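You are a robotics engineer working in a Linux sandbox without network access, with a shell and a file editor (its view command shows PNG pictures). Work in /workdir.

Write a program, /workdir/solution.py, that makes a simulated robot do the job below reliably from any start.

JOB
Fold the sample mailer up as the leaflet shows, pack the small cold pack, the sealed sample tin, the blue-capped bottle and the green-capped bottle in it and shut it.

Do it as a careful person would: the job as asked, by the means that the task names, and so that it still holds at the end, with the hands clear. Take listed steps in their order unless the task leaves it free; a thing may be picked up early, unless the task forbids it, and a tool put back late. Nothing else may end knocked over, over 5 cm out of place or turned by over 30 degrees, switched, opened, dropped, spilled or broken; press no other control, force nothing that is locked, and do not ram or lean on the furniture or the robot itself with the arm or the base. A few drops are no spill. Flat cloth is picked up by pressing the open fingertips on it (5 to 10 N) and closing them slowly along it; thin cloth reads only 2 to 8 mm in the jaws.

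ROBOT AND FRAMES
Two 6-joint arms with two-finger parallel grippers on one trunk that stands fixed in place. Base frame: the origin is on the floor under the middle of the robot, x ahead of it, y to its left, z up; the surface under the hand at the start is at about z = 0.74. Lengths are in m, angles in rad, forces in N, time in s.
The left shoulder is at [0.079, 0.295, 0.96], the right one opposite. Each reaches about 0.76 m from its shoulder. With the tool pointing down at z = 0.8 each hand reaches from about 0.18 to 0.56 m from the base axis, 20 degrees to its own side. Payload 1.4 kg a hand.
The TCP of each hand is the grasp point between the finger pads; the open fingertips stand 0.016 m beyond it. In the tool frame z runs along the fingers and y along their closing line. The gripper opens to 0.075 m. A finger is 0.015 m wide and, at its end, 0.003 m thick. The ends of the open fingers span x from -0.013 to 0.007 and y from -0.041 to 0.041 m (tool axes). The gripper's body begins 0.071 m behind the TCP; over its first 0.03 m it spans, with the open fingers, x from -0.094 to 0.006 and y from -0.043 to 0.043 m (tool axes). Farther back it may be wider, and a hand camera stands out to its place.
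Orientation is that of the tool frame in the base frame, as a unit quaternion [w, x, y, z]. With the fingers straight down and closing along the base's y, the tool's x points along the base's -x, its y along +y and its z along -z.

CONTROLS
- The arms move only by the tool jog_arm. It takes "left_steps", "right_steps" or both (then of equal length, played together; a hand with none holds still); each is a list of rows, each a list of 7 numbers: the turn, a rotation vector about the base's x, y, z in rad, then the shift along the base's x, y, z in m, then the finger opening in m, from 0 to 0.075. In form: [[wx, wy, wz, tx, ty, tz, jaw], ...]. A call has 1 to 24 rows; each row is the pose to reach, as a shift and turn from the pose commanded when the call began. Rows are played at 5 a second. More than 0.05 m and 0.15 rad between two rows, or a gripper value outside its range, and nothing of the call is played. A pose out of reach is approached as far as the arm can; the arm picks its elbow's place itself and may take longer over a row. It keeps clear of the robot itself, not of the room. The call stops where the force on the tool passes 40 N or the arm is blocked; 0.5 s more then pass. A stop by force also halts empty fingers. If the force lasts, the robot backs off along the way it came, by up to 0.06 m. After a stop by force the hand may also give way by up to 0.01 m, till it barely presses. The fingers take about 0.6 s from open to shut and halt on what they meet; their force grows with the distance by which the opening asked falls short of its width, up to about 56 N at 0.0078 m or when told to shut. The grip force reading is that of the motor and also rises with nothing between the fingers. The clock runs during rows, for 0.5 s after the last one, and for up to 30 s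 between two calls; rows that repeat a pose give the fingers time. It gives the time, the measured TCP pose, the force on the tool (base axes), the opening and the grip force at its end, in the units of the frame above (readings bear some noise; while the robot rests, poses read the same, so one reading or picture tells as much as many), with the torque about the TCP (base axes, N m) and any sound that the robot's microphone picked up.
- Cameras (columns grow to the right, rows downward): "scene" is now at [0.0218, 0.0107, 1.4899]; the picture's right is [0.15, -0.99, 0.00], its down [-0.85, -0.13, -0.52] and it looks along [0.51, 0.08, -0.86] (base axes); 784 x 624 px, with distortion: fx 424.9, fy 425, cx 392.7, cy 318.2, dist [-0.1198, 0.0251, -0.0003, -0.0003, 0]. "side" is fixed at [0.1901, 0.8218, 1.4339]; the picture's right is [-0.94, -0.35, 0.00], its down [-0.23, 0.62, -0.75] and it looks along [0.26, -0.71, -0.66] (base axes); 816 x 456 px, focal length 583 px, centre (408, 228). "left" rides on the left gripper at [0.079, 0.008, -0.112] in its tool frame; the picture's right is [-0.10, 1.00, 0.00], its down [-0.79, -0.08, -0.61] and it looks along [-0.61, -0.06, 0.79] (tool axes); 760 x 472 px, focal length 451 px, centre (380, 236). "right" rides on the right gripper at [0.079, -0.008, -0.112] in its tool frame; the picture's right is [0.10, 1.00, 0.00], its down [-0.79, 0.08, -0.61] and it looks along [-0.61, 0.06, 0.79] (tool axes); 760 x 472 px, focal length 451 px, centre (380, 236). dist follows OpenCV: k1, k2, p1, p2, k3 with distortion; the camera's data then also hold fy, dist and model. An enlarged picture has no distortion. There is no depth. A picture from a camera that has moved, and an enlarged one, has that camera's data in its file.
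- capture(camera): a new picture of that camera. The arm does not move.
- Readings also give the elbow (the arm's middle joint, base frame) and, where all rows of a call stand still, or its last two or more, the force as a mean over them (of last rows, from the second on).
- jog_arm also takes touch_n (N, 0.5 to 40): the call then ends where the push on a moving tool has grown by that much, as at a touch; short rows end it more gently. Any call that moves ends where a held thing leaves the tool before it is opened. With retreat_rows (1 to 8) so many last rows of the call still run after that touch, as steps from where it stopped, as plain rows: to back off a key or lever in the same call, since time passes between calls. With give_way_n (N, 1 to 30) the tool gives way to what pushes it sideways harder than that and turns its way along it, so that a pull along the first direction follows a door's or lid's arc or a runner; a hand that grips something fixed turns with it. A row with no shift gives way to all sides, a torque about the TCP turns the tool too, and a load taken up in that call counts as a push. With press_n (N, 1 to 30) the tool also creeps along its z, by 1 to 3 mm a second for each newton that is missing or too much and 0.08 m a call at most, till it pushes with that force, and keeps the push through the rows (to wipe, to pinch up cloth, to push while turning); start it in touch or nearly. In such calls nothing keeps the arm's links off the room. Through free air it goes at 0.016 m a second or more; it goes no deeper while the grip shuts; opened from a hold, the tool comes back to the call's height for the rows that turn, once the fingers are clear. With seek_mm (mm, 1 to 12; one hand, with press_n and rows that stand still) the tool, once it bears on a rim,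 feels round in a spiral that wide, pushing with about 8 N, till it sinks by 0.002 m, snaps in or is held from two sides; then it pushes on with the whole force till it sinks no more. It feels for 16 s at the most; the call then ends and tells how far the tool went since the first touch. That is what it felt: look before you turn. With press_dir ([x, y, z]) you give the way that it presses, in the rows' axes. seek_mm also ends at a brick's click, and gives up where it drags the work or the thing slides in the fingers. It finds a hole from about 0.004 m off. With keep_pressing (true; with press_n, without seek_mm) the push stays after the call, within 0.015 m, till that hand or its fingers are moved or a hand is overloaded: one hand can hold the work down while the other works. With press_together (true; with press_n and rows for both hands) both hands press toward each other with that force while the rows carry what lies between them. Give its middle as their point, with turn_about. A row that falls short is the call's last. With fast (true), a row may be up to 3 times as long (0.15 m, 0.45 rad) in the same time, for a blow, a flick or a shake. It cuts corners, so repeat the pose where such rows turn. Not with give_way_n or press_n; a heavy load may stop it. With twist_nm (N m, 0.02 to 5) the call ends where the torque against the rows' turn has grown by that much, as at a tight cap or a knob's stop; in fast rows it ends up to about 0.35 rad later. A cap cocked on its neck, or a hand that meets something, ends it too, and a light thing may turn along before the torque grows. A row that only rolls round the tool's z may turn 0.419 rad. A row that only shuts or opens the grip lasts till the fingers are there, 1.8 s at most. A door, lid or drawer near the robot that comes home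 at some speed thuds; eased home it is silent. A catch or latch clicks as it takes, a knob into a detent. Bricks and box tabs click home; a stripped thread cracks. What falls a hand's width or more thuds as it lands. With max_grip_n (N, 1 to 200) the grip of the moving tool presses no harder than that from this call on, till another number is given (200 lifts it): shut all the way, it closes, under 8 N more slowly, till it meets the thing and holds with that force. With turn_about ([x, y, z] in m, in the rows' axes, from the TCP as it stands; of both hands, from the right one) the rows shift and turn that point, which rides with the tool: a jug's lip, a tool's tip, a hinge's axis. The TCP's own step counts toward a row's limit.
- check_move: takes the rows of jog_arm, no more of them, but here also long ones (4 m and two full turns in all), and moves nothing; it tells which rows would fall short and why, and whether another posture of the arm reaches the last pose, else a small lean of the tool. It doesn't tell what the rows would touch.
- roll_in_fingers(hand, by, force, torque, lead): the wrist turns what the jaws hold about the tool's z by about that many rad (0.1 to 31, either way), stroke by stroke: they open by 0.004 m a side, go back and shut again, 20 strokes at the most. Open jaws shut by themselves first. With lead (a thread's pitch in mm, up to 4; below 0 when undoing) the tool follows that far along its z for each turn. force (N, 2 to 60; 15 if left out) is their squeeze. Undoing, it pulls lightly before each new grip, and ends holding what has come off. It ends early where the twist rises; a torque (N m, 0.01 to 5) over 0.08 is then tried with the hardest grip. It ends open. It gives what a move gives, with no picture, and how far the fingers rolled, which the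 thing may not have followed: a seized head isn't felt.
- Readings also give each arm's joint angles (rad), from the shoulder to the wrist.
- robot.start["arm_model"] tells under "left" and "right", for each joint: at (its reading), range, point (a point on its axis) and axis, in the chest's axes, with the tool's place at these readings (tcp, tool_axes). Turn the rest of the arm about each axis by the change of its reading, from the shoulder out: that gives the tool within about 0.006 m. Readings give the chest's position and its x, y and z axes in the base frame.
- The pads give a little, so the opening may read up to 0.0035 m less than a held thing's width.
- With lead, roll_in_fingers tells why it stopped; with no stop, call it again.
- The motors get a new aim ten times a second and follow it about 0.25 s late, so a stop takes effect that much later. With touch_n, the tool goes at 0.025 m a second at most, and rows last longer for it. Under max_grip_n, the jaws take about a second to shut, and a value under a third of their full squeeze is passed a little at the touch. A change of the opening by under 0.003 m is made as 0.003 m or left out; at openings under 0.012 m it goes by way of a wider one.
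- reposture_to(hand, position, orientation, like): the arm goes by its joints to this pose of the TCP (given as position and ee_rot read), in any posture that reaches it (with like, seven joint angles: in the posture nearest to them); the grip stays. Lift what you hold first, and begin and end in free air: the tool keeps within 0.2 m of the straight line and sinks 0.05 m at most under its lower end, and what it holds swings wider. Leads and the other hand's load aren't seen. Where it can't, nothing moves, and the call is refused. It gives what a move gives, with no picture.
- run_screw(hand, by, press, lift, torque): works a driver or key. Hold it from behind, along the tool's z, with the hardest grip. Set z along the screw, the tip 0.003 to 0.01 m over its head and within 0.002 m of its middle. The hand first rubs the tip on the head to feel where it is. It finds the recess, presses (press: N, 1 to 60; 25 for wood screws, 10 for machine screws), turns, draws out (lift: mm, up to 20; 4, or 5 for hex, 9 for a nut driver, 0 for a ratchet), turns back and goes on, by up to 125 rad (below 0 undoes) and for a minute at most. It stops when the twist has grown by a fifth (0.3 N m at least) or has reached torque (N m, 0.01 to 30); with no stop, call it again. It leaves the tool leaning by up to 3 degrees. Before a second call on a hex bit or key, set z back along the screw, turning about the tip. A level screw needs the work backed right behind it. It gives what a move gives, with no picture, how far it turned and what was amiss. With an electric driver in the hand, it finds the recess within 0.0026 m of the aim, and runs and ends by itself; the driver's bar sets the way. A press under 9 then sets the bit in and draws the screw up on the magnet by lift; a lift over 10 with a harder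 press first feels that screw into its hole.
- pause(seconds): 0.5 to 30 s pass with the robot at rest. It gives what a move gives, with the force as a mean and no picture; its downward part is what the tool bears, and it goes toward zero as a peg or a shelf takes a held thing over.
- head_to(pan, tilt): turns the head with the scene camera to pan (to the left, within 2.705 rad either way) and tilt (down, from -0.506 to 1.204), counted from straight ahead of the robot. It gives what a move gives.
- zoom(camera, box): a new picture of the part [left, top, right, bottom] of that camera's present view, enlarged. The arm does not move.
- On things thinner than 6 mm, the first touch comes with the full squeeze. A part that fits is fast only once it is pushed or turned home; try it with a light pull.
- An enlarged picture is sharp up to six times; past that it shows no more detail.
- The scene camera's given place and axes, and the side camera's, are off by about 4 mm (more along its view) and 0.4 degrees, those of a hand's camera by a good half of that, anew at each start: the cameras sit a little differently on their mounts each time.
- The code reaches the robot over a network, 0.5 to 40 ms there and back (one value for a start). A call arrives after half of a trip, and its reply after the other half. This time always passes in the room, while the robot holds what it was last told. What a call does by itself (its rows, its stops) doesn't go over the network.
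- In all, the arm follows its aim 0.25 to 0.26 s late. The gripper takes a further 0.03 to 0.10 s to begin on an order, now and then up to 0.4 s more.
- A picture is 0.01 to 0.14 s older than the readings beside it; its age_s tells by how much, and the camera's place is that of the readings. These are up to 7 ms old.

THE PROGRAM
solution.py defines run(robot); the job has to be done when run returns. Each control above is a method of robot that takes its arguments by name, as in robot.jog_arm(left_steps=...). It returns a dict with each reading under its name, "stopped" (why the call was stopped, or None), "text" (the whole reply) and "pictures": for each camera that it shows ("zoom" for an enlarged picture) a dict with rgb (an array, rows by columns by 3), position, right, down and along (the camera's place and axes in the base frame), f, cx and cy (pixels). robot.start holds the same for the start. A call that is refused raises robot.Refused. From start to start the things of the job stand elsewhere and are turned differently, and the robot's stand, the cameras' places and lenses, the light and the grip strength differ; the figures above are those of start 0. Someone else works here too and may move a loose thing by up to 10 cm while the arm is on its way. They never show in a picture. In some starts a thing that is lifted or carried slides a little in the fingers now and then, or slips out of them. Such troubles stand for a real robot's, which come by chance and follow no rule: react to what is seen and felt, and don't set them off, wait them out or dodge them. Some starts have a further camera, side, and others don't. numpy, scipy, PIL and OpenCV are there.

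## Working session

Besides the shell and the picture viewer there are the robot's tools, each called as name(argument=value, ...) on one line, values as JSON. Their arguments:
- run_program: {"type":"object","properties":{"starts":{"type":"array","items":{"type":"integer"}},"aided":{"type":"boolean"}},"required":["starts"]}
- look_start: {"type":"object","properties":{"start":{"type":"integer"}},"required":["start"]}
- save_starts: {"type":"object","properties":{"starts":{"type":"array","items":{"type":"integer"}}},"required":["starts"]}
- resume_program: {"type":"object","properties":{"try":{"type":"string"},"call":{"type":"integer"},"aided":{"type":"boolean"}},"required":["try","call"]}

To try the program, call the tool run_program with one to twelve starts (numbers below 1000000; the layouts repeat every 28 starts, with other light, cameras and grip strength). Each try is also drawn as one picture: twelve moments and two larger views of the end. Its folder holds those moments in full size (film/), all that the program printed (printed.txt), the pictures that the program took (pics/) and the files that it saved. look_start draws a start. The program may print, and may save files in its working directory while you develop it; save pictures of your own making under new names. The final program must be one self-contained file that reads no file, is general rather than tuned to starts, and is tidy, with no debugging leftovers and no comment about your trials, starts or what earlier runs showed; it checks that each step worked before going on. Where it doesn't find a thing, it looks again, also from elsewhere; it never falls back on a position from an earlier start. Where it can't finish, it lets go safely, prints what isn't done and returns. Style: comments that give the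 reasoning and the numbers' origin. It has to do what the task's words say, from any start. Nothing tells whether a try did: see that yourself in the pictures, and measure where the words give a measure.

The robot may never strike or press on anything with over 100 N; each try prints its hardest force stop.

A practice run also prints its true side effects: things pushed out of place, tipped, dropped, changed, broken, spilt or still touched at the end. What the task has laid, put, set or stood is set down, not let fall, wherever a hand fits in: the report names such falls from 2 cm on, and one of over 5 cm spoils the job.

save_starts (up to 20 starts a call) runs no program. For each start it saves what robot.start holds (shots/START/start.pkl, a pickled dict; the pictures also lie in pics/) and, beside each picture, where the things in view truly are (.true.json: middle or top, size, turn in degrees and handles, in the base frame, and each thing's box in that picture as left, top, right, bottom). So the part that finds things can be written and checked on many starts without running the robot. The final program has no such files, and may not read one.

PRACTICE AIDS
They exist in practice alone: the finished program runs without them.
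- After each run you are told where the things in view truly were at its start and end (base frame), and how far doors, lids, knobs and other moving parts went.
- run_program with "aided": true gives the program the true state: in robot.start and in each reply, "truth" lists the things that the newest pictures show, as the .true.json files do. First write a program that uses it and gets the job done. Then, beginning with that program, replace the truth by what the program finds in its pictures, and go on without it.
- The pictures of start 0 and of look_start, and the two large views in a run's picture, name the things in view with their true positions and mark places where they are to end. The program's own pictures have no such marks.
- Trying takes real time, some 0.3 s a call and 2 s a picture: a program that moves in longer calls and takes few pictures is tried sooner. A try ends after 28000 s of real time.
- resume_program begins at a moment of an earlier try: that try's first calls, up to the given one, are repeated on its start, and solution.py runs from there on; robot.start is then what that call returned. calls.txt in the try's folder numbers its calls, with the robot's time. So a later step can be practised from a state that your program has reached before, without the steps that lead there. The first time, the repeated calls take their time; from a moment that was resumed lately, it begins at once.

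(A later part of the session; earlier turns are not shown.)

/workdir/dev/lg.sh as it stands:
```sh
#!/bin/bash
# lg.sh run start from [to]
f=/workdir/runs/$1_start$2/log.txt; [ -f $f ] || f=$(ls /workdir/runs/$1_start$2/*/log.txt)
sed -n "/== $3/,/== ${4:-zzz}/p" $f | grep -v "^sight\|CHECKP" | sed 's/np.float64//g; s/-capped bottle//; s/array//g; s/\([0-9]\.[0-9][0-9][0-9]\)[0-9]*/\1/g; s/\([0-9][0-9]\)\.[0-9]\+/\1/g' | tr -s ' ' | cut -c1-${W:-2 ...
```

```bash
cd /workdir; for s in 1 2 4; do echo "#### $s"; W=190 dev/lg.sh 070 $s flap; done
```

```text
#### 1
== flap
 pinch 0.002
LOOK t1035 [ 0.437 -0.006] -2.3 q0.98 err [1 2] 0.7 F=27/nan BW=90/89 lid=-24/-23 | FW=89 LIW=89 RIW=89
 flap 0.001
 truth [0.436, -0.008, 0.741] y-3.0 t0 FW=89 LWT=90 lid=-27 RBE=90 RFE=90 RIW=89 ROW=90 RWT=90 TF=115
 truth [0.437, -0.008, 0.741] y-3.0 t0 BW=89 FW=89 LFE=90 lid=-21 RBE=90 RFE=90 RIW=89 ROW=90 RWT=90
LOOK t1062 [ 0.437 -0.006] -2.3 q0.99 err [0 2] 0.7 F=61/nan BW=89/89 lid=-20/-21 | FW=89 LIW=89 RIW=89
== left_wing
 truth [0.437, -0.008, 0.742] y-3.0 t1 FW=90 LBE=90 LLW=76 LOW=90 LWT=90 RBE=90 RFE=90 RIW=89 ROW=90 RWT=90
 wing [ 70 71 112] [ 67 68 111]
 truth [0.437, -0.009, 0.741] y-3.0 t0 FW=89 LBE=90 LLW=120 LWT=90 lid=-21 RBE=90 RFE=90 RIW=89 ROW=90 RWT=90
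 truth [0.437, -0.009, 0.741] y-3.0 t0 FW=89 LBE=90 LIW=89 LLW=130 LWT=90 lid=-17 RFE=90 RIW=90 ROW=90 RWT=90
 wing [ 51 62 108] [ 50 61 108] 0.012
 truth [0.437, -0.009, 0.742] y-3.0 t0 FW=89 LBE=90 LIW=89 LLW=163 LWT=90 lid=-6 RFE=90 RIW=90 ROW=90 RWT=90
 truth [0.437, -0.009, 0.741] y-3.0 t0 BW=91 FW=89 LLW=93 LWT=90 lid=-15 RBE=90 RFE=90 RIW=90 ROW=90 RWT=90
LOOK t1088 [ 0.437 -0.006] -2.4 q0.99 err [0 3] 0.6 F=57/nan BW=94/91 lid=-20/-15 LW=93/nan | FW=89 RIW=90
== right_wing
 pinch 0.002
LOOK t1105 [ 0.436 -0.006] -2.5 q0.99 err [0 3] 0.5 F=55/nan BW=90/91 lid=-15/-15 | FW=89 LIW=89 LWT=90
 truth [0.435, -0.009, 0.743] y-3.0 t1 FW=89 LBE=90 LFE=90 LIW=89 LOW=90 LWT=90 RBE=90 RLW=78 ROW=90 RWT=90
 wing [ 70 -70 114] [ 65 -68 110]
 truth [0.435, -0.009, 0.742] y-3.0 t0 FW=88 LBE=90 LFE=90 LIW=89 LOW=90 LWT=90 lid=-18 RBE=90 RLW=123 RWT=90
 truth [0.435, -0.009, 0.742] y-3.0 t0 FW=88 LFE=90 LIW=89 LOW=90 LWT=90 lid=-13 RBE=90 RIW=90 RLW=129 RWT=90
 wing [ 48 -62 108] [ 48 -61 108] 0.010
 truth [0.435, -0.008, 0.743] y-3.0 t1 FW=89 LFE=90 LIW=89 LOW=90 LWT=90 lid=-4 RBE=90 RIW=90 RLW=165 RWT=90
 truth [0.435, -0.008, 0.742] y-3.0 t0 BW=91 FW=88 LBE=90 LFE=90 LIW=89 LLW=93 LOW=90 LWT=90 lid=-13 RLW=95
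LOOK t1132 [ 0.435 -0.006] -2.7 q0.99 err [0 2] 0.3 F=52/nan BW=90/91 lid=-11/-13 RW=95/nan | FW=88 LIW=89
== shut
LOOK t1139 [ 0.436 -0.006] -2.6 q0.99 err [1 2] 0.4 F=52/nan BW=90/nan lid=-12/nan | RIW=90
 tuck [ 21 0.284 180] [ 19 -0. 176] 0.074
 truth [0.435, -0.008, 0.741] y-3.0 t0 BW=91 LFE=90 LIW=89 LLW=93 LOW=90 LWT=90 lid=16 RLW=95 RWT=90 TF=88
 tuck [-15 -0.338 132] [-12 0. 135] 0.043
 truth [0.435, -0.008, 0.741] y-3.0 t0 BW=91 FW=89 LLW=93 LWT=90 lid=33 RFE=90 RIW=90 RLW=95 RWT=90 TF=106
 tuck [-19 -2.635 121] [-17 0. 120] 0.043
 truth [0.434, -0.008, 0.741] y-2.0 t0 BW=91 FW=89 LBE=90 LLW=93 lid=40 RBE=90 RIW=90 RLW=95 RWT=90 TF=109
 tuck [-18 -1.331 113] [-19 -0. 110] 0.040
 truth [0.435, -0.008, 0.741] y-2.0 t0 BW=91 FW=89 LBE=90 LLW=93 lid=45 RBE=90 RIW=90 RLW=95 RWT=90 TF=119
 tuck [-21 -0.287 106] [-21 -0. 104] 0.040
 truth [0.435, -0.008, 0.741] y-2.0 t0 BW=91 FW=89 LBE=90 LLW=93 lid=49 RBE=90 RIW=90 RLW=95 RWT=90 TF=119
 tuck [-22 0.404 94] [-24 -0. 96] 0.041
 truth [0.439, -0.007, 0.741] y-2.0 t0 BW=91 FW=89 LBE=90 LLW=93 lid=58 RBE=90 RIW=90 RLW=95 RWT=90 TF=118
 tuck [-26 0.644 85] [-27 -0. 88] 0.042
 truth [0.439, -0.007, 0.741] y-2.0 t0 BW=91 FW=89 LBE=90 LLW=93 lid=66 RBE=90 RFE=90 RLW=95 RWT=90 TF=115
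 truth [0.427, -0.009, 0.741] y-5.0 t0 BW=91 FW=89 LBE=90 LLW=93 lid=58 RFE=90 RIW=90 RLW=95 RWT=90 TF=106
 truth [0.427, -0.009, 0.741] y-5.0 t0 BW=91 FW=89 LLW=93 lid=89 RFE=90 RIW=90 RLW=95 ROW=90 RWT=90 TF=91
 lid [-60 -2.307 58] [-1.7 -0.3 7.6]
 truth [0.427, -0.009, 0.741] y-5.0 t0 BW=91 FW=89 LLW=93 lid=91 RFE=90 RIW=90 RLW=95 ROW=90 RWT=90 TF=88
 truth [0.427, -0.008, 0.741] y-5.0 t0 FW=89 LBE=90 LWT=90 lid=92 RFE=90 RIW=90 RLW=95 ROW=90 RWT=90 TF=88
LOOK t1208 [ 0.428 -0.006] -4.3 q1.00 err [1 2] 0.7 F=89/nan BW=90/nan lid=90/nan | RIW=90
DONE
#### 2
== flap
 pinch 0.002
LOOK t1019 [ 0.435 -0. ] -1.1 q1.00 err [-1 -3] -0.1 F=25/nan BW=90/89 lid=-22/-21 | FW=89 LIW=89 RIW=88 RWT=91
 flap 0.002
 truth [0.436, 0.003, 0.741] y-1.0 t0 FW=88 LWT=90 lid=-28 RBE=90 RFE=90 RIW=88 ROW=90 RWT=91 TF=116
 truth [0.436, 0.003, 0.742] y-1.0 t0 BW=89 FW=88 LFE=90 lid=-21 RBE=90 RFE=90 RIW=88 ROW=90 RWT=91
LOOK t1045 [0.435 0. ] -1.2 q1.00 err [-1 -3] -0.2 F=64/nan BW=90/89 lid=-23/-21 | FW=88 LIW=89 RIW=88 RWT=91
== left_wing
 truth [0.436, 0.003, 0.743] y-1.0 t2 FW=90 LBE=90 LLW=77 LOW=90 LWT=90 RBE=90 RFE=90 RIW=88 ROW=90 RWT=91
 wing [ 68 69 112] [ 66 68 110]
 truth [0.436, 0.003, 0.741] y-1.0 t0 FW=88 LBE=90 LLW=121 LWT=90 lid=-20 RBE=90 RFE=90 RIW=88 ROW=90 RWT=91
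 truth [0.436, 0.003, 0.742] y-1.0 t0 FW=88 LBE=90 LIW=89 LLW=128 LWT=90 lid=-15 RFE=90 RIW=89 ROW=90 RWT=91
 wing [ 50 61 107] [ 49 61 108] 0.010
 truth [0.436, 0.003, 0.742] y-1.0 t1 FW=89 LBE=90 LIW=89 LLW=166 LWT=90 lid=-5 RFE=90 RIW=89 ROW=90 RWT=91
 truth [0.436, 0.003, 0.742] y-1.0 t0 BW=91 FW=88 LLW=95 LWT=90 lid=-13 RBE=90 RFE=90 RIW=89 ROW=90 RWT=91
LOOK t1071 [ 0.435 -0. ] -1.2 q0.99 err [-1 -3] -0.2 F=55/nan BW=95/91 lid=-23/-13 LW=95/nan | FW=88 RIW=89 RWT=91
== right_wing
 pinch 0.002
LOOK t1086 [ 0.432 -0. ] -1.2 q0.98 err [-2 -3] -0.2 F=53/nan BW=91/91 lid=-14/-13 | FW=89 LIW=89
 truth [0.432, 0.003, 0.743] y-2.0 t1 FW=90 LBE=90 LFE=90 LIW=89 LOW=90 LWT=90 RBE=90 RLW=73 ROW=90 RWT=91
 wing [ 68 -68 112] [ 64 -68 110]
 truth [0.432, 0.003, 0.741] y-2.0 t0 FW=89 LBE=90 LFE=90 LIW=89 LOW=90 LWT=90 lid=-13 RBE=90 RLW=128 RWT=91
 truth [0.432, 0.003, 0.741] y-2.0 t0 FW=89 LFE=90 LIW=90 LOW=90 LWT=90 lid=-11 RBE=90 RIW=89 RLW=130 RWT=91
 wing [ 46 -61 105] [ 47 -61 108] 0.011
 truth [0.432, 0.003, 0.742] y-1.0 t1 FW=89 LFE=90 LIW=90 LOW=90 LWT=90 lid=-3 RBE=90 RIW=89 RLW=164 RWT=91
 truth [0.432, 0.004, 0.742] y-1.0 t0 BW=91 FW=89 LBE=90 LFE=90 LIW=90 LLW=95 LOW=90 LWT=90 lid=-10 RLW=94
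LOOK t1112 [0.431 0. ] -1.6 q0.99 err [-1 -4] -0.6 F=53/nan BW=91/91 lid=-14/-10 RW=94/nan | FW=89 LIW=90
== shut
LOOK t1119 [0.431 0.001] -1.6 q0.98 err [-1 -3] -0.6 F=47/nan BW=91/nan lid=-14/nan | RIW=89 RWT=91
 tuck [ 24 -1.052 182] [ 17 -0. 175] 0.075
 truth [0.432, 0.004, 0.741] y-1.0 t0 BW=91 LFE=90 LIW=90 LLW=95 LOW=90 LWT=90 lid=14 RLW=94 RWT=91 TF=87
 tuck [-14 1.096 134] [-14 -0. 134] 0.043
 truth [0.432, 0.004, 0.741] y-1.0 t0 BW=91 FW=89 LLW=95 LWT=90 lid=30 RFE=90 RIW=89 RLW=94 RWT=91 TF=106
 tuck [-21 0.121 120] [-18 -0. 119] 0.043
 truth [0.432, 0.004, 0.741] y-1.0 t0 BW=91 FW=89 LBE=90 LLW=95 lid=40 RBE=90 RIW=89 RLW=94 RWT=91 TF=108
 tuck [-21 -0.288 111] [-20 -0. 109] 0.041
 truth [0.432, 0.004, 0.741] y-1.0 t0 BW=91 FW=89 LBE=90 LLW=95 lid=46 RBE=90 RIW=89 RLW=94 RWT=91 TF=116
 tuck [-22 0.013 106] [-22 -0. 103] 0.041
 truth [0.432, 0.004, 0.741] y-1.0 t0 BW=91 FW=89 LBE=90 LLW=95 lid=49 RBE=90 RIW=89 RLW=94 RWT=91 TF=117
 tuck [-26 -0.178 91] [-25 -0. 95] 0.041
 truth [0.432, 0.004, 0.741] y-1.0 t0 BW=91 FW=89 LBE=90 LLW=95 lid=60 RBE=90 RIW=89 RLW=94 RWT=91 TF=116
 tuck [-29 -0.524 81] [-28 -0. 86] 0.042
 truth [0.432, 0.004, 0.741] y-1.0 t0 BW=91 FW=89 LBE=90 LLW=95 lid=68 RBE=90 RFE=90 RLW=94 RWT=91 TF=113
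 truth [0.423, 0.001, 0.741] y-2.0 t0 BW=91 FW=89 LLW=95 lid=58 RBE=90 RFE=90 RIW=89 RLW=94 RWT=91 TF=106
 truth [0.423, 0.001, 0.741] y-2.0 t0 BW=91 FW=88 LFE=90 LLW=95 LWT=90 lid=70 RFE=90 RLW=94 RWT=91 TF=103
 lid [-46 4.866 75] [-1.1 -0.8 10]
 truth [0.423, 0.001, 0.741] y-2.0 t0 BW=91 FW=88 LFE=90 LLW=95 LWT=90 lid=70 RFE=90 RLW=94 RWT=91 TF=103
 truth [0.423, 0.001, 0.741] y-2.0 t0 BW=91 FW=89 LBE=90 LLW=96 LOW=90 LWT=90 lid=70 RLW=94 RWT=90 TF=103
LOOK t1187 [ 0.422 -0.002] -2.3 q0.99 err [-1 -3] -0.3 F=89/nan BW=90/nan lid=90/nan | LIW=90 RIW=89 RWT=90
DONE
#### 4
== flap
 pinch 0.002
LOOK t1015 [0.432 0.002] 0.6 q0.99 err [1 3] 0.6 F=24/nan BW=90/nan lid=-24/nan | LIW=89 LWT=90 RWT=90
 pinch 0.002
LOOK t1023 [0.432 0.002] 0.5 q0.99 err [2 3] 0.5 F=24/nan BW=89/89 lid=-24/-23 | FW=89 LIW=89 RIW=89
 flap 0.002
 truth [0.43, -0.001, 0.741] y0.0 t0 FW=88 LWT=90 lid=-28 RBE=90 RFE=90 RIW=89 ROW=90 RWT=90 TF=114
 truth [0.43, -0.001, 0.742] y0.0 t0 BW=89 FW=88 LFE=90 lid=-21 RBE=90 RFE=90 RIW=89 ROW=90 RWT=90
LOOK t1050 [0.432 0.003] 0.4 q0.97 err [2 4] 0.4 F=62/nan BW=89/89 lid=-22/-21 | FW=88 LIW=89 RIW=89
== left_wing
 truth [0.43, -0.001, 0.743] y0.0 t2 FW=90 LBE=90 LLW=73 LOW=90 LWT=90 RBE=90 RFE=90 RIW=89 ROW=90 RWT=90
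 wing [ 70 69 114] [ 67 68 111]
 truth [0.43, -0.001, 0.741] y0.0 t0 FW=88 LBE=90 LLW=122 LWT=90 lid=-22 RBE=90 RFE=90 RIW=89 ROW=90 RWT=90
 truth [0.43, -0.001, 0.742] y0.0 t0 FW=88 LBE=90 LIW=89 LLW=130 LWT=90 lid=-16 RFE=90 RIW=89 ROW=90 RWT=90
 wing [ 50 62 108] [ 50 61 108] 0.012
 truth [0.43, -0.001, 0.742] y0.0 t1 FW=89 LBE=90 LIW=90 LLW=164 LWT=90 lid=-6 RFE=90 RIW=90 ROW=90 RWT=90
 truth [0.43, -0.001, 0.742] y0.0 t0 BW=91 FW=88 LLW=94 LWT=90 lid=-15 RBE=90 RFE=90 RIW=90 ROW=90 RWT=90
LOOK t1076 [0.432 0.003] 0.3 q0.94 err [2 4] 0.3 F=58/nan BW=94/91 lid=-22/-15 LW=94/nan | FW=88 RIW=90
== right_wing
 pinch 0.002
LOOK t1091 [0.429 0.002] 0.7 q0.94 err [1 2] -0.3 F=56/nan BW=90/91 lid=-16/-15 | FW=89 LIW=90
 truth [0.427, -0.001, 0.744] y0.0 t2 FW=91 LBE=90 LFE=90 LIW=90 LOW=90 LWT=90 RBE=90 RLW=63 ROW=90 RWT=90
 wing [ 65 -69 109 ] [ 65 -68 110]
 truth [0.427, -0.001, 0.741] y0.0 t0 FW=89 LBE=90 LFE=90 LIW=90 LOW=90 LWT=90 lid=-11 RBE=90 RLW=130 RWT=90
 truth [0.427, 0.0, 0.741] y0.0 t0 FW=89 LFE=90 LIW=90 LOW=90 LWT=90 lid=-13 RBE=90 RIW=90 RLW=132 RWT=90
 wing [ 49 -62 107] [ 48 -61 108 ] 0.011
 truth [0.427, 0.0, 0.742] y0.0 t0 FW=89 LFE=90 LIW=90 LOW=90 LWT=90 lid=-2 RBE=90 RIW=90 RLW=165 RWT=90
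 truth [0.427, 0.0, 0.741] y0.0 t0 BW=90 FW=89 LBE=90 LFE=90 LIW=90 LLW=94 LOW=90 LWT=90 lid=-9 RLW=95
LOOK t1116 [0.428 0.002] 0.3 q0.96 err [1 2] 0.3 F=56/nan BW=90/90 lid=-16/-9 RW=95/nan | FW=89 LIW=90
== shut
LOOK t1123 [0.428 0.003] 0.2 q0.88 err [1 3] 0.2 F=56/nan BW=90/nan lid=-16/nan | LIW=90 RIW=90
 tuck [ 23 0.139 182] [ 19 -0. 176 ] 0.074
 truth [0.427, 0.0, 0.741] y0.0 t0 BW=91 LFE=90 LIW=90 LLW=94 LOW=90 LWT=90 lid=17 RLW=95 RWT=90 TF=86
 tuck [-10 1.972 134] [-13 -0. 135] 0.043
 truth [0.427, 0.0, 0.741] y0.0 t0 BW=91 FW=89 LLW=94 LWT=90 lid=29 RFE=90 RIW=90 RLW=95 RWT=90 TF=111
 tuck [-17 0.937 124 ] [-17 -0. 120] 0.043
 truth [0.425, 0.0, 0.741] y1.0 t0 BW=91 FW=89 LBE=90 LLW=94 lid=37 RBE=90 RIW=90 RLW=95 RWT=90 TF=112
 tuck [-19 0.784 114] [-19 -0. 110] 0.041
 truth [0.426, 0.0, 0.741] y1.0 t0 BW=91 FW=89 LBE=90 LLW=94 lid=44 RBE=90 RIW=90 RLW=95 RWT=90 TF=118
 tuck [-22 0.505 107] [-21 -0. 104] 0.041
 truth [0.426, 0.0, 0.741] y1.0 t0 BW=91 FW=89 LBE=90 LLW=94 lid=48 RBE=90 RIW=90 RLW=95 RWT=90 TF=119
 tuck [-22 -0.208 90] [-24 -0. 96] 0.041
 truth [0.432, 0.0, 0.741] y1.0 t0 BW=91 FW=89 LBE=90 LLW=94 lid=62 RBE=90 RIW=90 RLW=95 RWT=90 TF=116
 tuck [-27 0.092 82] [-27 -0. 87] 0.042
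 truth [0.431, 0.0, 0.741] y1.0 t0 BW=91 FW=89 LBE=90 LLW=94 lid=68 RBE=90 RFE=90 RLW=95 RWT=90 TF=112
 truth [0.421, -0.002, 0.741] y-2.0 t0 BW=91 FW=89 LLW=94 lid=59 RBE=90 RFE=90 RIW=90 RLW=95 RWT=90 TF=106
 truth [0.421, -0.002, 0.741] y-2.0 t0 BW=91 FW=89 LFE=90 LLW=94 LWT=90 lid=70 RFE=90 RLW=95 RWT=90 TF=103
 lid [-43 6.913 76] [-0.9 -0.9 9.9]
 truth [0.421, -0.002, 0.741] y-2.0 t0 BW=91 FW=89 LFE=90 LLW=94 LWT=90 lid=70 RFE=90 RLW=95 RWT=90 TF=103
 truth [0.422, -0.001, 0.741] y-2.0 t0 BW=91 FW=89 LBE=90 LLW=94 LOW=90 LWT=90 lid=70 RLW=99 RWT=90 TF=103
LOOK t1191 [0.423 0.002] -1.8 q0.96 err [1 3] 0.2 F=89/nan BW=90/nan lid=90/nan | LIW=90 RIW=90 RW=99
DONE
```

```bash
cd /workdir; ls runs/070_start2 runs/070_start2/pics | tail -40; ls runs/070_start2/film; cat dev/looks.py dev/mont.py dev/pics.py
```

```text
664_zoom.json
664_zoom.png
670_zoom.json
670_zoom.png
674_zoom.json
674_zoom.png
676_zoom.json
676_zoom.png
678_zoom.json
678_zoom.png
680_zoom.json
680_zoom.png
682_zoom.json
682_zoom.png
685_zoom.json
685_zoom.png
692_zoom.json
692_zoom.png
695_zoom.json
695_zoom.png
702_zoom.json
702_zoom.png
704_zoom.json
704_zoom.png
706_zoom.json
706_zoom.png
708_zoom.json
708_zoom.png
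710_zoom.json
710_zoom.png
712_zoom.json
712_zoom.png
714_zoom.json
714_zoom.png
716_zoom.json
716_zoom.png
719_zoom.json
719_zoom.png
722_zoom.json
722_zoom.png
00_0s.png
01_33s.png
02_75s.png
03_112s.png
04_166s.png
05_238s.png
06_395s.png
07_591s.png
08_777s.png
09_912s.png
10_1068s.png
11_1187s.png
import sys,pickle,numpy as np,cv2,glob,time
np.set_printoptions(precision=3,suppress=True,linewidth=200)
for f in ('core','model','blank','see','job'): exec(open(f'/workdir/dev/{f}.py').read())
def mine(n): return n[14:].replace('lid wing','wing').replace('tuck ','')
def load(path):
    d=pickle.load(open(path,'rb')); p=Picture(d['pic']); p.c,p.R=p.c+d['shift'],d['turn']@p.R; d['p']=p
    d['T']={mine(t['name']):t['now'] for t in d['truth'] or [] if 'now' in t}
    return d
def mk(state):
    b=Mailer(); b.origin,b.yaw,b.angles=state[0].copy(),state[1],dict(state[2]); return b
def overlay(p,b,im=None,col=(255,255,0)):
    im=p.rgb.copy() if im is None else im
    for P in b.solids(): cv2.polylines(im,[np.round(16*(p.project(P[1::2])-0.5)).astype(np.int32)],True,col,1,cv2.LINE_AA,4)
    return im
def sheet(ims,cols,w):
    ims=[cv2.resize(i,(w,int(w*i.shape[0]/i.shape[1])),interpolation=cv2.INTER_AREA) for i in ims]; ims+=[0*ims[0]]*(-len(ims)%cols)
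    cv2.imwrite('/tmp/m.png',np.vstack([np.hstack(ims[k:k+cols]) for k in range(0,len(ims),cols)])[...,::-1])
if __name__=='__main__':
    ims=[]
    for n in sys.argv[2:]:
        d=load(glob.glob(f'/workdir/runs/{sys.argv[1]}_*/look_{int(n):02d}.pkl')[0]); im=overlay(d['p'],mk(d['after'])); cv2.putText(im,n,(5,25),0,0.8,(255,0,0),2); ims.append(im)
    sheet(ims,3,640)
import sys
from PIL import Image, ImageDraw
# usage: mont.py cols width files...
cols=int(sys.argv[1]); w=int(sys.argv[2]); fs=sys.argv[3:]
ims=[Image.open(f).convert('RGB') for f in fs]
ims=[i.resize((w,int(i.size[1]*w/i.size[0])),Image.LANCZOS) for i in ims]
rows=[ims[k:k+cols] for k in range(0,len(ims),cols)]
H=sum(max(i.size[1] for i in r) for r in rows)
W=Image.new('RGB',(cols*w,H)); y=0; k=0
for r in rows:
    for c,i in enumerate(r):
        W.paste(i,(c*w,y)); ImageDraw.Draw(W).text((c*w+3,y+3),fs[k].split('/')[-1][:-4],fill=(255,255,0)); k+=1
    y+=max(i.size[1] for i in r)
W.save('/tmp/m.png')
import json,numpy as np,cv2
from PIL import Image
def load(path):
    path=path.replace('.png','')
    d=json.load(open(path+'.json'))
    for k in('position','right','down','along','dist'):
        if k in d: d[k]=np.array(d[k],float)
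    d['rgb']=np.array(Image.open(path+'.png').convert('RGB'))
    return d
```

```bash
cd /workdir; python3 dev/mont.py 3 640 runs/070_start2/pics/{704,708,710,712,714,716,719,722}_zoom.png; ls runs/070_start2; W=190 dev/lg.sh 070 5 shut;  W=190 dev/lg.sh 070 7 shut
```

```text
calls.txt
film
film.png
log.txt
look_01.pkl
look_02.pkl
look_03.pkl
look_04.pkl
look_05.pkl
look_06.pkl
look_07.pkl
look_08.pkl
look_09.pkl
look_10.pkl
look_11.pkl
look_12.pkl
look_13.pkl
look_14.pkl
look_15.pkl
look_16.pkl
look_17.pkl
look_18.pkl
look_19.pkl
look_20.pkl
look_21.pkl
look_22.pkl
look_23.pkl
look_24.pkl
look_25.pkl
look_26.pkl
look_27.pkl
look_28.pkl
look_29.pkl
look_30.pkl
look_31.pkl
look_32.pkl
look_33.pkl
look_34.pkl
look_35.pkl
look_36.pkl
look_37.pkl
look_38.pkl
look_39.pkl
look_40.pkl
look_41.pkl
look_42.pkl
look_43.pkl
pics
printed.txt
solution.py
state_back_wall.pkl
state_cal_left.pkl
state_cal_right.pkl
state_flap.pkl
state_front_wall.pkl
state_keep_room.pkl
state_lb_ear.pkl
state_left_side.pkl
state_left_wing.pkl
state_lf_ear.pkl
state_lift_edges.pkl
state_make_room.pkl
state_pack0.pkl
state_pack1.pkl
state_pack2.pkl
state_pack3.pkl
state_rb_ear.pkl
state_rf_ear.pkl
state_right_side.pkl
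state_right_wing.pkl
state_shut.pkl
state_square_up.pkl
state_survey.pkl
state_turn_blank.pkl
== shut
LOOK t1117 [ 0.438 -0.003] -2.0 q0.97 err [ 0 -5] 0.0 F=39/nan BW=91/nan lid=-16/nan | LWT=90 RIW=90
 tuck [ 23 -1.969 182] [ 17 -0. 175] 0.074
 truth [0.438, 0.002, 0.741] y-2.0 t0 BW=91 LFE=90 LIW=89 LLW=94 LOW=90 LWT=90 lid=18 RLW=92 RWT=90 TF=84
 tuck [-17 0.349 132] [-14 -0. 134] 0.043
 truth [0.438, 0.002, 0.741] y-2.0 t0 BW=91 FW=89 LLW=94 LWT=90 lid=34 RFE=90 RIW=90 RLW=92 RWT=90 TF=103
 tuck [-20 0.038 119 ] [-18 -0. 119] 0.042
 truth [0.437, 0.003, 0.741] y-1.0 t0 BW=91 FW=89 LBE=90 LLW=94 lid=41 RBE=90 RIW=90 RLW=92 RWT=90 TF=111
 tuck [-20 0.391 110] [-20 -0. 109] 0.041
 truth [0.437, 0.003, 0.741] y-1.0 t0 BW=91 FW=89 LBE=90 LLW=94 lid=46 RBE=90 RIW=90 RLW=92 RWT=90 TF=116
 tuck [-22 0.731 103] [-22 -0. 103] 0.042
 truth [0.438, 0.003, 0.741] y-1.0 t0 BW=91 FW=89 LBE=90 LLW=94 lid=51 RBE=90 RIW=90 RLW=92 RWT=90 TF=116
 tuck [-24 0.468 96 ] [-25 -0. 95] 0.042
 truth [0.438, 0.003, 0.741] y-1.0 t0 BW=91 FW=89 LBE=90 LLW=94 lid=56 RBE=90 RIW=90 RLW=92 RWT=90 TF=116
 tuck [-29 0.369 83] [-28 -0. 86] 0.042
 truth [0.438, 0.003, 0.741] y-1.0 t0 BW=91 FW=89 LBE=90 LLW=94 lid=66 RBE=90 RFE=90 RLW=92 RWT=90 TF=113
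 truth [0.43, 0.0, 0.741] y-2.0 t0 BW=91 FW=89 LLW=94 lid=58 RBE=90 RFE=90 RIW=90 RLW=92 RWT=90 TF=106
 truth [0.429, 0.0, 0.741] y-2.0 t0 BW=91 FW=89 LFE=90 LLW=94 LWT=90 lid=70 RFE=90 RLW=92 RWT=90 TF=103
 lid [-44 4.457 74] [-2.8 -2.2 12]
 truth [0.429, 0.0, 0.741] y-2.0 t0 BW=91 FW=89 LFE=90 LLW=94 LWT=90 lid=70 RFE=90 RLW=92 RWT=90 TF=103
 truth [0.43, 0.0, 0.741] y-2.0 t0 BW=91 FW=89 LBE=90 LLW=94 LOW=90 LWT=90 lid=70 RLW=92 RWT=90 TF=103
LOOK t1186 [ 0.43 -0.004] -2.3 q0.95 err [ 0 -4] -0.3 F=89/nan BW=90/nan lid=90/nan | LWT=90 RIW=90
DONE
== shut
LOOK t1080 [ 0.43 -0.001] -1.6 q0.90 err [3 6] 0.4 F=54/nan BW=95/nan lid=-15/nan | LIW=89 LWT=90 RIW=90
 tuck [ 9.372 0.159 170] [ 7.364 -0. 170] 0.074
 truth [0.427, -0.007, 0.741] y-2.0 t0 BW=91 LFE=90 LIW=89 LLW=95 LOW=90 LWT=90 lid=20 RLW=92 RWT=90 TF=92
 tuck [-16 1.450 130] [-22 -0. 128] 0.045
 truth [0.427, -0.007, 0.741] y-2.0 t0 BW=91 FW=89 LLW=95 LWT=90 lid=32 RFE=90 RIW=90 RLW=92 RWT=90 TF=108
 tuck [-24 0.607 119] [-25 -0. 113] 0.045
 truth [0.426, -0.007, 0.741] y-1.0 t0 BW=91 FW=89 LBE=90 LLW=95 lid=42 RBE=90 RIW=90 RLW=92 RWT=90 TF=108
 tuck [-28 -0.482 107] [-26 -0. 103] 0.042
 truth [0.426, -0.007, 0.741] y-1.0 t0 BW=91 FW=89 LBE=90 LLW=95 lid=50 RBE=90 RIW=90 RLW=92 RWT=90 TF=110
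 tuck [-31 -2.179 90] [-27 -0. 97] 0.042
 truth [0.428, -0.007, 0.741] y-1.0 t0 BW=91 FW=89 LBE=90 LLW=95 lid=64 RBE=90 RFE=90 RLW=92 RWT=90 TF=106
 tuck [-33 -2.239 82] [-29 -0. 89] 0.042
 truth [0.428, -0.007, 0.741] y-1.0 t0 BW=91 FW=89 LBE=90 LLW=95 lid=70 RBE=90 RFE=90 RLW=92 RWT=90 TF=104
 tuck [-33 -1.809 77] [-32 -0. 80] 0.045
 truth [0.428, -0.007, 0.741] y-1.0 t0 BW=91 FW=90 LBE=90 LLW=95 lid=72 RBE=90 RFE=90 RLW=92 RWT=90 TF=104
 truth [0.419, -0.008, 0.741] y-3.0 t0 BW=91 FW=89 LBE=90 lid=72 RFE=90 RIW=90 RLW=92 ROW=90 RWT=90 TF=103
 truth [0.419, -0.008, 0.741] y-3.0 t0 BW=91 FW=89 LFE=90 lid=92 RFE=90 RIW=90 RLW=92 ROW=90 RWT=90 TF=88
 lid [-68 -5.104 58] [-4.6 -4.2 13]
 truth [0.419, -0.008, 0.741] y-3.0 t0 BW=91 FW=89 LFE=90 lid=92 RFE=90 RIW=90 RLW=92 ROW=90 RWT=90 TF=88
 truth [0.42, -0.008, 0.741] y-3.0 t0 FW=89 LBE=90 LWT=90 lid=92 RFE=90 RIW=90 RLW=92 ROW=90 RWT=90 TF=88
LOOK t1147 [ 0.423 -0.002] -3.4 q0.95 err [3 6] -0.4 F=89/nan BW=90/nan lid=90/nan | LIW=89 LWT=90 RIW=90
DONE
```

View /tmp/m.png

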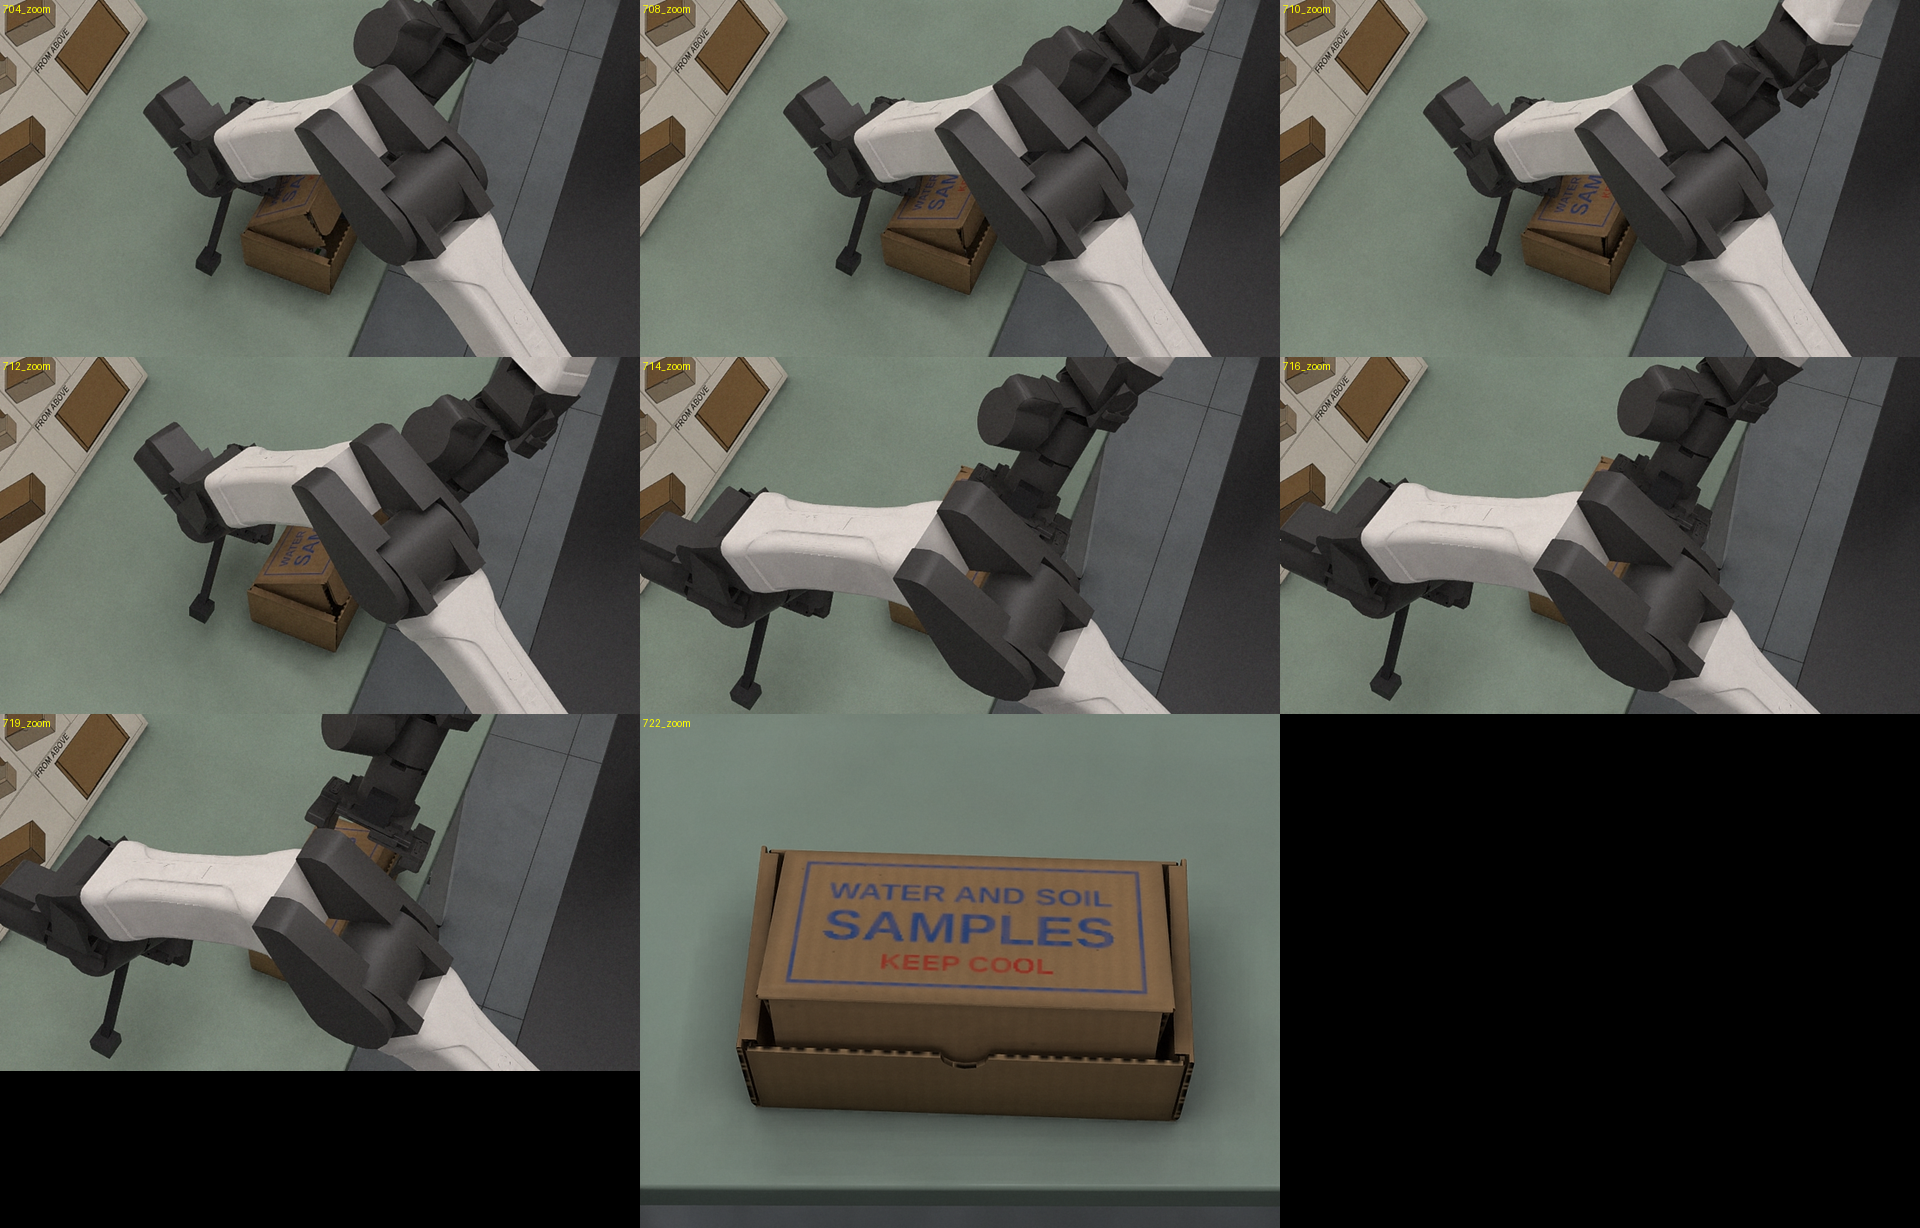

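```bash
cd /workdir; cat dev/see.py; cat runs/070_start2/printed.txt | cut -c1-600; W=190 dev/lg.sh 070 2 pack0 flap
```

```text
# ---------------------------------------------------------------- seeing

# Hues as (log red/green, log blue/green), less the green mat's: that takes out the camera's cast and the shadows.
HUES = {'card': (0.29, -0.22), 'white': (0.13, 0.045), 'cyan': (-0.62, 0.35), 'blue': (-0.35, 0.63), 'green': (-0.62, -0.41)}


class Picture(View):
    """A view with maps (0 to 1) of where it shows the mat and each of the hues."""

    def __init__(self, pic):
        super().__init__(pic)
        f = cv2.GaussianBlur(self.rgb.astype(np.float32), (0, 0), 0.8) + 3
        green = f[..., 1] - np.maximum(f[..., 0], f[..., 2])
        tone = np.log(f / np.median(f[green >= min(0.6 * np.percentile(green, 96), green.max())], 0))
        self.light = tone[..., 1]
        hue = tone[..., ::2] - self.light[..., None]
        strength, angle = np.hypot(hue[..., 0], hue[..., 1]), np.arctan2(hue[..., 1], hue[..., 0])
        lit = np.clip((self.light + 0.85) / 0.2, 0, 1)
        self.maps = {'mat': np.clip(2.5 - strength / 0.035, 0, 1) * lit}
        for name, (a, b) in HUES.items():
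            off = np.degrees(np.abs((angle - np.arctan2(b, a) + np.pi) % (2 * np.pi) - np.pi))
            half, spread = {'card': (0.18, 28), 'white': (0.07, 45)}.get(name, (0.25, 20))
            self.maps[name] = (np.clip(strength / half - 0.5, 0, 1) * np.clip(3.5 - 3 * off / spread, 0, 1)).astype(np.float32)
        self.maps['white'] *= np.clip((self.light + 0.6) / 0.2, 0, 1) * (strength < 0.3)

    def from_above(self, image, z):
        return self.sample(image, self.project(np.dstack([GRID, np.full(GRID.shape[:2], z)])))

    def behind(self, backdrop):
        """For each pixel, what the backdrop holds where its ray meets the table's plane."""
        v, u = np.indices(self.light.shape, np.float32)
        rays = np.dstack([(u - self.centre[0]) / self.f[0], (v - self.centre[1]) / self.f[1], np.ones_like(u)]) @ self.R.T
        cells = (self.c[:2] + rays[..., :2] * (TABLE - self.c[2]) / np.minimum(rays[..., 2:], -1e-3) - GRID[0, 0]) / CELL
        cells = cells.clip(-1, 1000).astype(np.float32)
        return cv2.remap(backdrop, cells[..., 1], cells[..., 0], cv2.INTER_NEAREST, borderValue=BROWN)

    def card_evidence(self, backdrop):
        """1 where the picture shows card, -1 where it shows the mat or the leaflet, 0 where an arm may hide either."""
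        behind, card = self.behind(backdrop), self.maps['card']
        return np.where(behind == FLOOR, 2 * card - 1, card * (behind != BROWN) - self.maps['mat'] - self.maps['white'] * (behind == PAPER))

    def cover(self, evidence, solids):
        """The sum of the evidence under the outlines of these flat or convex solids."""
        outlines = [np.round(16 * (self.project(P) - 0.5).clip(-900, 1800)).astype(np.int32) for P in solids]
        mask = np.zeros(evidence.shape, np.uint8)
        for uv in outlines:
            cv2.fillConvexPoly(mask, cv2.convexHull(uv), 1, shift=4)
        return cv2.mean(evidence, mask)[0] * cv2.countNonZero(mask), mask


PAPER, BROWN, FLOOR = 1, -1, 2
CELL = 0.0025
GRID = np.dstack(np.meshgrid(np.arange(0.16, 0.9, CELL), np.arange(-0.64, 0.64, CELL), indexing='ij'))


def paint(mask, polygons, yaw, cell, value=1):
    """Fill polygons (mm), turned by yaw, around a cell of the grid."""
    for polygon in polygons:
        P = np.array(polygon, float) @ rz(yaw)[:2, :2].T / 1000 / CELL + cell
        cv2.fillPoly(mask, [np.round(16 * P[:, ::-1]).astype(np.int32)], value, shift=4)
    return mask


def stencil(polygons, yaw, size):
    return paint(np.zeros((size, size), np.uint8), polygons, yaw, size // 2).astype(np.float32)


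def mean_under(image, mask):
    return cv2.filter2D(image, -1, mask / mask.sum(), borderType=cv2.BORDER_CONSTANT)


def climb(score, x, steps, rounds=5):
    """Pattern search for the top of score, from x, with steps that are halved each round."""
    x, best = np.array(x, float), score(x)
    for k in range(rounds):
        for _ in range(12):
            before = best
            for step in np.diag(steps)[np.nonzero(steps)] / 2 ** k:
                for d in (step, -step):
                    while (trial := score(x + d)) > best:
                        x, best = x + d, trial
            if best == before:
                break
    return x, best


def find_blank(picture):
    card = picture.from_above(picture.maps['card'] - picture.maps['mat'], TABLE + BOARD)
    best = -1, None, None
    for yaw in range(-90, 270, 6):
        score = mean_under(card, stencil([p[3] for p in PANELS.values()], yaw, 241)) * (GRID[..., 0] < 0.65)
        if score.max() > best[0]:
            best = score.max(), np.r_[GRID.reshape(-1, 2)[score.argmax()], TABLE], yaw
    return best


def find_backdrop(picture, box, edge, sides):
    """On the grid, what shows in place of the mat: the floor, the leaflet's paper, or something as brown as card."""
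    white, card = (picture.from_above(picture.maps[hue], TABLE) > 0.5 for hue in ('white', 'card'))
    x, y = GRID[..., 0], GRID[..., 1]
    # Nearer than x = 0.205 the robot's own stand hides the floor.
    floor = (x > 0.205) & ((x < edge + 0.005) | (y < sides[0] + 0.005) | (y > sides[1] - 0.005))
    backdrop = np.where(floor, FLOOR, 0).astype(np.float32)
    # The bench behind the table is nearly as white as the leaflet.
    paper = white & (x > edge + 0.2) & (x < edge + 0.59) & (y > sides[0] + 0.03) & (y < sides[1] - 0.03)
    _, labels, stats, _ = cv2.connectedComponentsWithStats(paper.astype(np.uint8))
    for k, (_, _, width, _, _) in enumerate(stats):
        if k and width * CELL > 0.25:
            cv2.fillConvexPoly(backdrop, cv2.convexHull(cv2.findNonZero((labels == k).astype(np.uint8))), PAPER)
    blank = paint(np.zeros(white.shape, np.uint8), [p[3] for p in PANELS.values()], box.yaw, (box.origin[:2] - GRID[0, 0]) / CELL)
    clutter = card & (cv2.dilate(blank, np.ones((17, 17))) == 0)
    backdrop[(cv2.dilate(clutter.astype(np.uint8), np.ones((5, 5))) > 0) | (x >= edge + 0.59)] = BROWN
    return backdrop


def find_table(picture):
    """The x of the table's front edge and the y of its right and left edges."""
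    mat = picture.from_above(picture.maps['mat'] * (picture.light > -0.3), TABLE) > 0.5
    x, y = GRID[mat.sum(1) * CELL > 0.2, 0, 0], GRID[0, mat.sum(0) * CELL > 0.1, 1]
    if len(x) == 0 or len(y) == 0:
        raise Failed('the table was not found')
    return x.min(), (y.min(), y.max())


def rectangle(x0, x1, half):
    return [(x0, -half), (x1, -half), (x1, half), (x0, half)]


def circle(r):
    return [(r * np.cos(a), r * np.sin(a)) for a in np.linspace(0, 2 * np.pi, 20, endpoint=False)]


class Item:
    """A thing to pack; its x runs along it, toward a bottle's cap."""

    def __init__(self, name, size, parts, y, tilt=0, slide=0):
        self.name, self.parts, self.y, self.tilt, self.slide = name, parts, y, tilt, slide
        self.length, self.width, self.height = np.array(size) / 1000
        self.round = self.length == self.width
        self.grip_z = min(0.4 * self.height, 0.009)
        self.centre, self.yaw = None, 0

    def solids(self, x, y, yaw, floor=TABLE):
        return [np.array([(*p, z) for p in outline for z in heights]) @ rz(yaw).T / 1000 + [x, y, floor] for _, outline, heights in self.parts]

    def hues(self, picture, backdrop):
        on_table = picture.behind(backdrop) == 0
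        return [picture.maps[hue] * on_table for hue, _, _ in self.parts]

    def find(self, picture, backdrop, away=()):
        """Search the table for a patch of the thing's hues and size with none of them around it."""
        hues = self.hues(picture, backdrop)
        tops = [picture.from_above(hue, TABLE + 0.8 * self.height) for hue in hues]
        own = np.clip(sum(tops), 0, 1)
        allowed = np.all([np.linalg.norm(GRID - other[:2], axis=-1) > 0.025 for other in away], 0)
        best = 0, None
        for yaw in range(0, 1 if self.round else 180 * len(self.parts), 15):
            masks = [stencil([outline], yaw, 61) for _, outline, _ in self.parts]
            ring = cv2.dilate(sum(masks), np.ones((17, 17))) - cv2.dilate(sum(masks), np.ones((11, 11)))
            shares = [mean_under(top, mask) for top, mask in zip(tops, masks)]
            score = (np.prod(shares, 0).clip(0) ** (1 / len(shares)) - 2 * mean_under(own, ring)) * allowed
            if score.max() > best[0]:
                best = score.max(), [*GRID.reshape(-1, 2)[score.argmax()], yaw]
        self.score = best[0]
        return best[0] > (0.4 if len(self.parts) > 1 else 0.6) and self.fit(picture, backdrop, best[1])

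    def fit(self, picture, backdrop, pose):
        """Move the thing's outline from this pose on to its hues; it is there if they outweigh the mat's inside it."""
        evidence = np.clip(sum(self.hues(picture, backdrop)), 0, 1) - picture.maps['mat'] - picture.maps['card']
        pose, total = climb(lambda v: picture.cover(evidence, self.solids(*v))[0], pose, [0.003, 0.003, 0 if self.round else 6], 4)
        self.fill = total / max(picture.cover(evidence, self.solids(*pose))[1].sum(), 1)
        if self.fill < 0.15:
            return False
        self.centre, self.yaw = np.array([*pose[:2], TABLE]), pose[2]
        return True


def the_items():
    def bottle(hue):
        return [('white', rectangle(-37, 22, 12.5), (1, 25)), (hue, rectangle(22, 37, 9.5), (3.5, 22.5))]
    return [Item('cold pack', (85, 50, 18), [('cyan', rectangle(-42, 42, 24.5), (1, 17))], -25),
            Item('tin', (50, 50, 22), [('white', circle(24), (22,))], 28, 0, 6),
            Item('blue-capped bottle', (74, 26, 26), bottle('blue'), -71, -15, -3),
            Item('green-capped bottle', (74, 26, 26), bottle('green'), 72, 15, 3)]
DONE
== pack0
 packed? cold pack 0.0
 items [(0.94, (0.88))]
 grasp cold pack -80 100 38 8.0
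 found cold pack [-0.375 -3.75 0. ] 99 0.931
 grasp cold pack -80 100 38 8.0
 picked 0.050 [-0.790 -1.129 1.371]
aside cold pack [ 0.59 -0.412 0.747] 0.005
LOOK t855 [ 0.432 -0. ] -0.3 q0.99 err [ 0 -3] -0.3 F=25/nan BW=90/nan lid=-18/nan | LWT=90 RWT=91
 packed? cold pack 0.0
 items [(0.93, (0.88))]
 grasp cold pack -13 167 22 0
 found cold pack [-0.75 -1.125 0. ] 168 0.880
 grasp cold pack -12 168 22 0
 picked 0.049 [2.408 0.413 3.189]
 lowered [ 2.839 -24 31] [ 2. -25. 30] 0.049 [ 1. -1.1 -0.7]
 placed [ 7.941 -27 12] 0.049 [-1.4 -0.4 2. ]
LOOK t891 [ 0.432 -0. ] -0.3 q0.99 err [-1 -3] -0.3 F=25/nan BW=90/nan lid=-19/nan | LWT=90 RWT=91
 packed? cold pack 0.72
== pack1
 packed? tin 0.01
 items [(0.92, (0.95))]
 grasp tin -31 0 22 0
 found tin [ 1.125 -2.25 0. ] 0.0 0.909
 grasp tin -31 0 22 0
 picked 0.048 [-2.071 2.048 0.492]
 lowered [ 1.950 33 30] [ 2. 34. 31] 0.048 [ 0.7 -1. 1. ]
 placed [10 27 16] 0.048 [-1.1 -0.8 0.2]
LOOK t930 [ 0.433 -0. ] -0.4 q0.99 err [-1 -3] -0.4 F=25/nan BW=90/nan lid=-20/nan | LWT=90 RWT=91
 packed? tin 1.0
== pack2
 packed? blue 0.23
 items [(0.66, (0.59))]
 grasp blue 7 7 22 0
 found blue [-0.75 0.375 0. ] 5.25 0.776
 grasp blue 5 5 22 0
 picked 0.025 [ 0.952 0.649 -0.709]
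 lowered [ 2.198 -72 30] [ 2. -74. 32.] 0.025 [-0.8 1. 0.2]
 placed [ 10 -72 16] 0.025 [-1.5 -1.5 1.8]
LOOK t974 [0.434 0. ] -0.3 q0.99 err [-1 -3] -0.3 F=26/nan BW=90/nan lid=-23/nan | LWT=90 RWT=91
 packed? blue 1.1
== pack3
 packed? green 0.0
 items [(0.63, (0.45))]
 grasp green 0 0 22 0
 found green [-0.375 -1.5 0. ] -3.75 0.825
 grasp green -4 -4 22 0
 picked 0.025 [2.163 0.783 2.590]
 lowered [ 1.821 75 31 ] [ 2. 75. 32.] 0.025 [-1.1 -0.6 1.1]
 placed [10 70 16] 0.025 [-0.1 0.6 2.3]
LOOK t1012 [ 0.436 -0. ] -0.9 q0.99 err [-1 -3] 0.1 F=26/nan BW=90/nan lid=-23/nan | LWT=90 RWT=91
 packed? green 0.81
== flap
```

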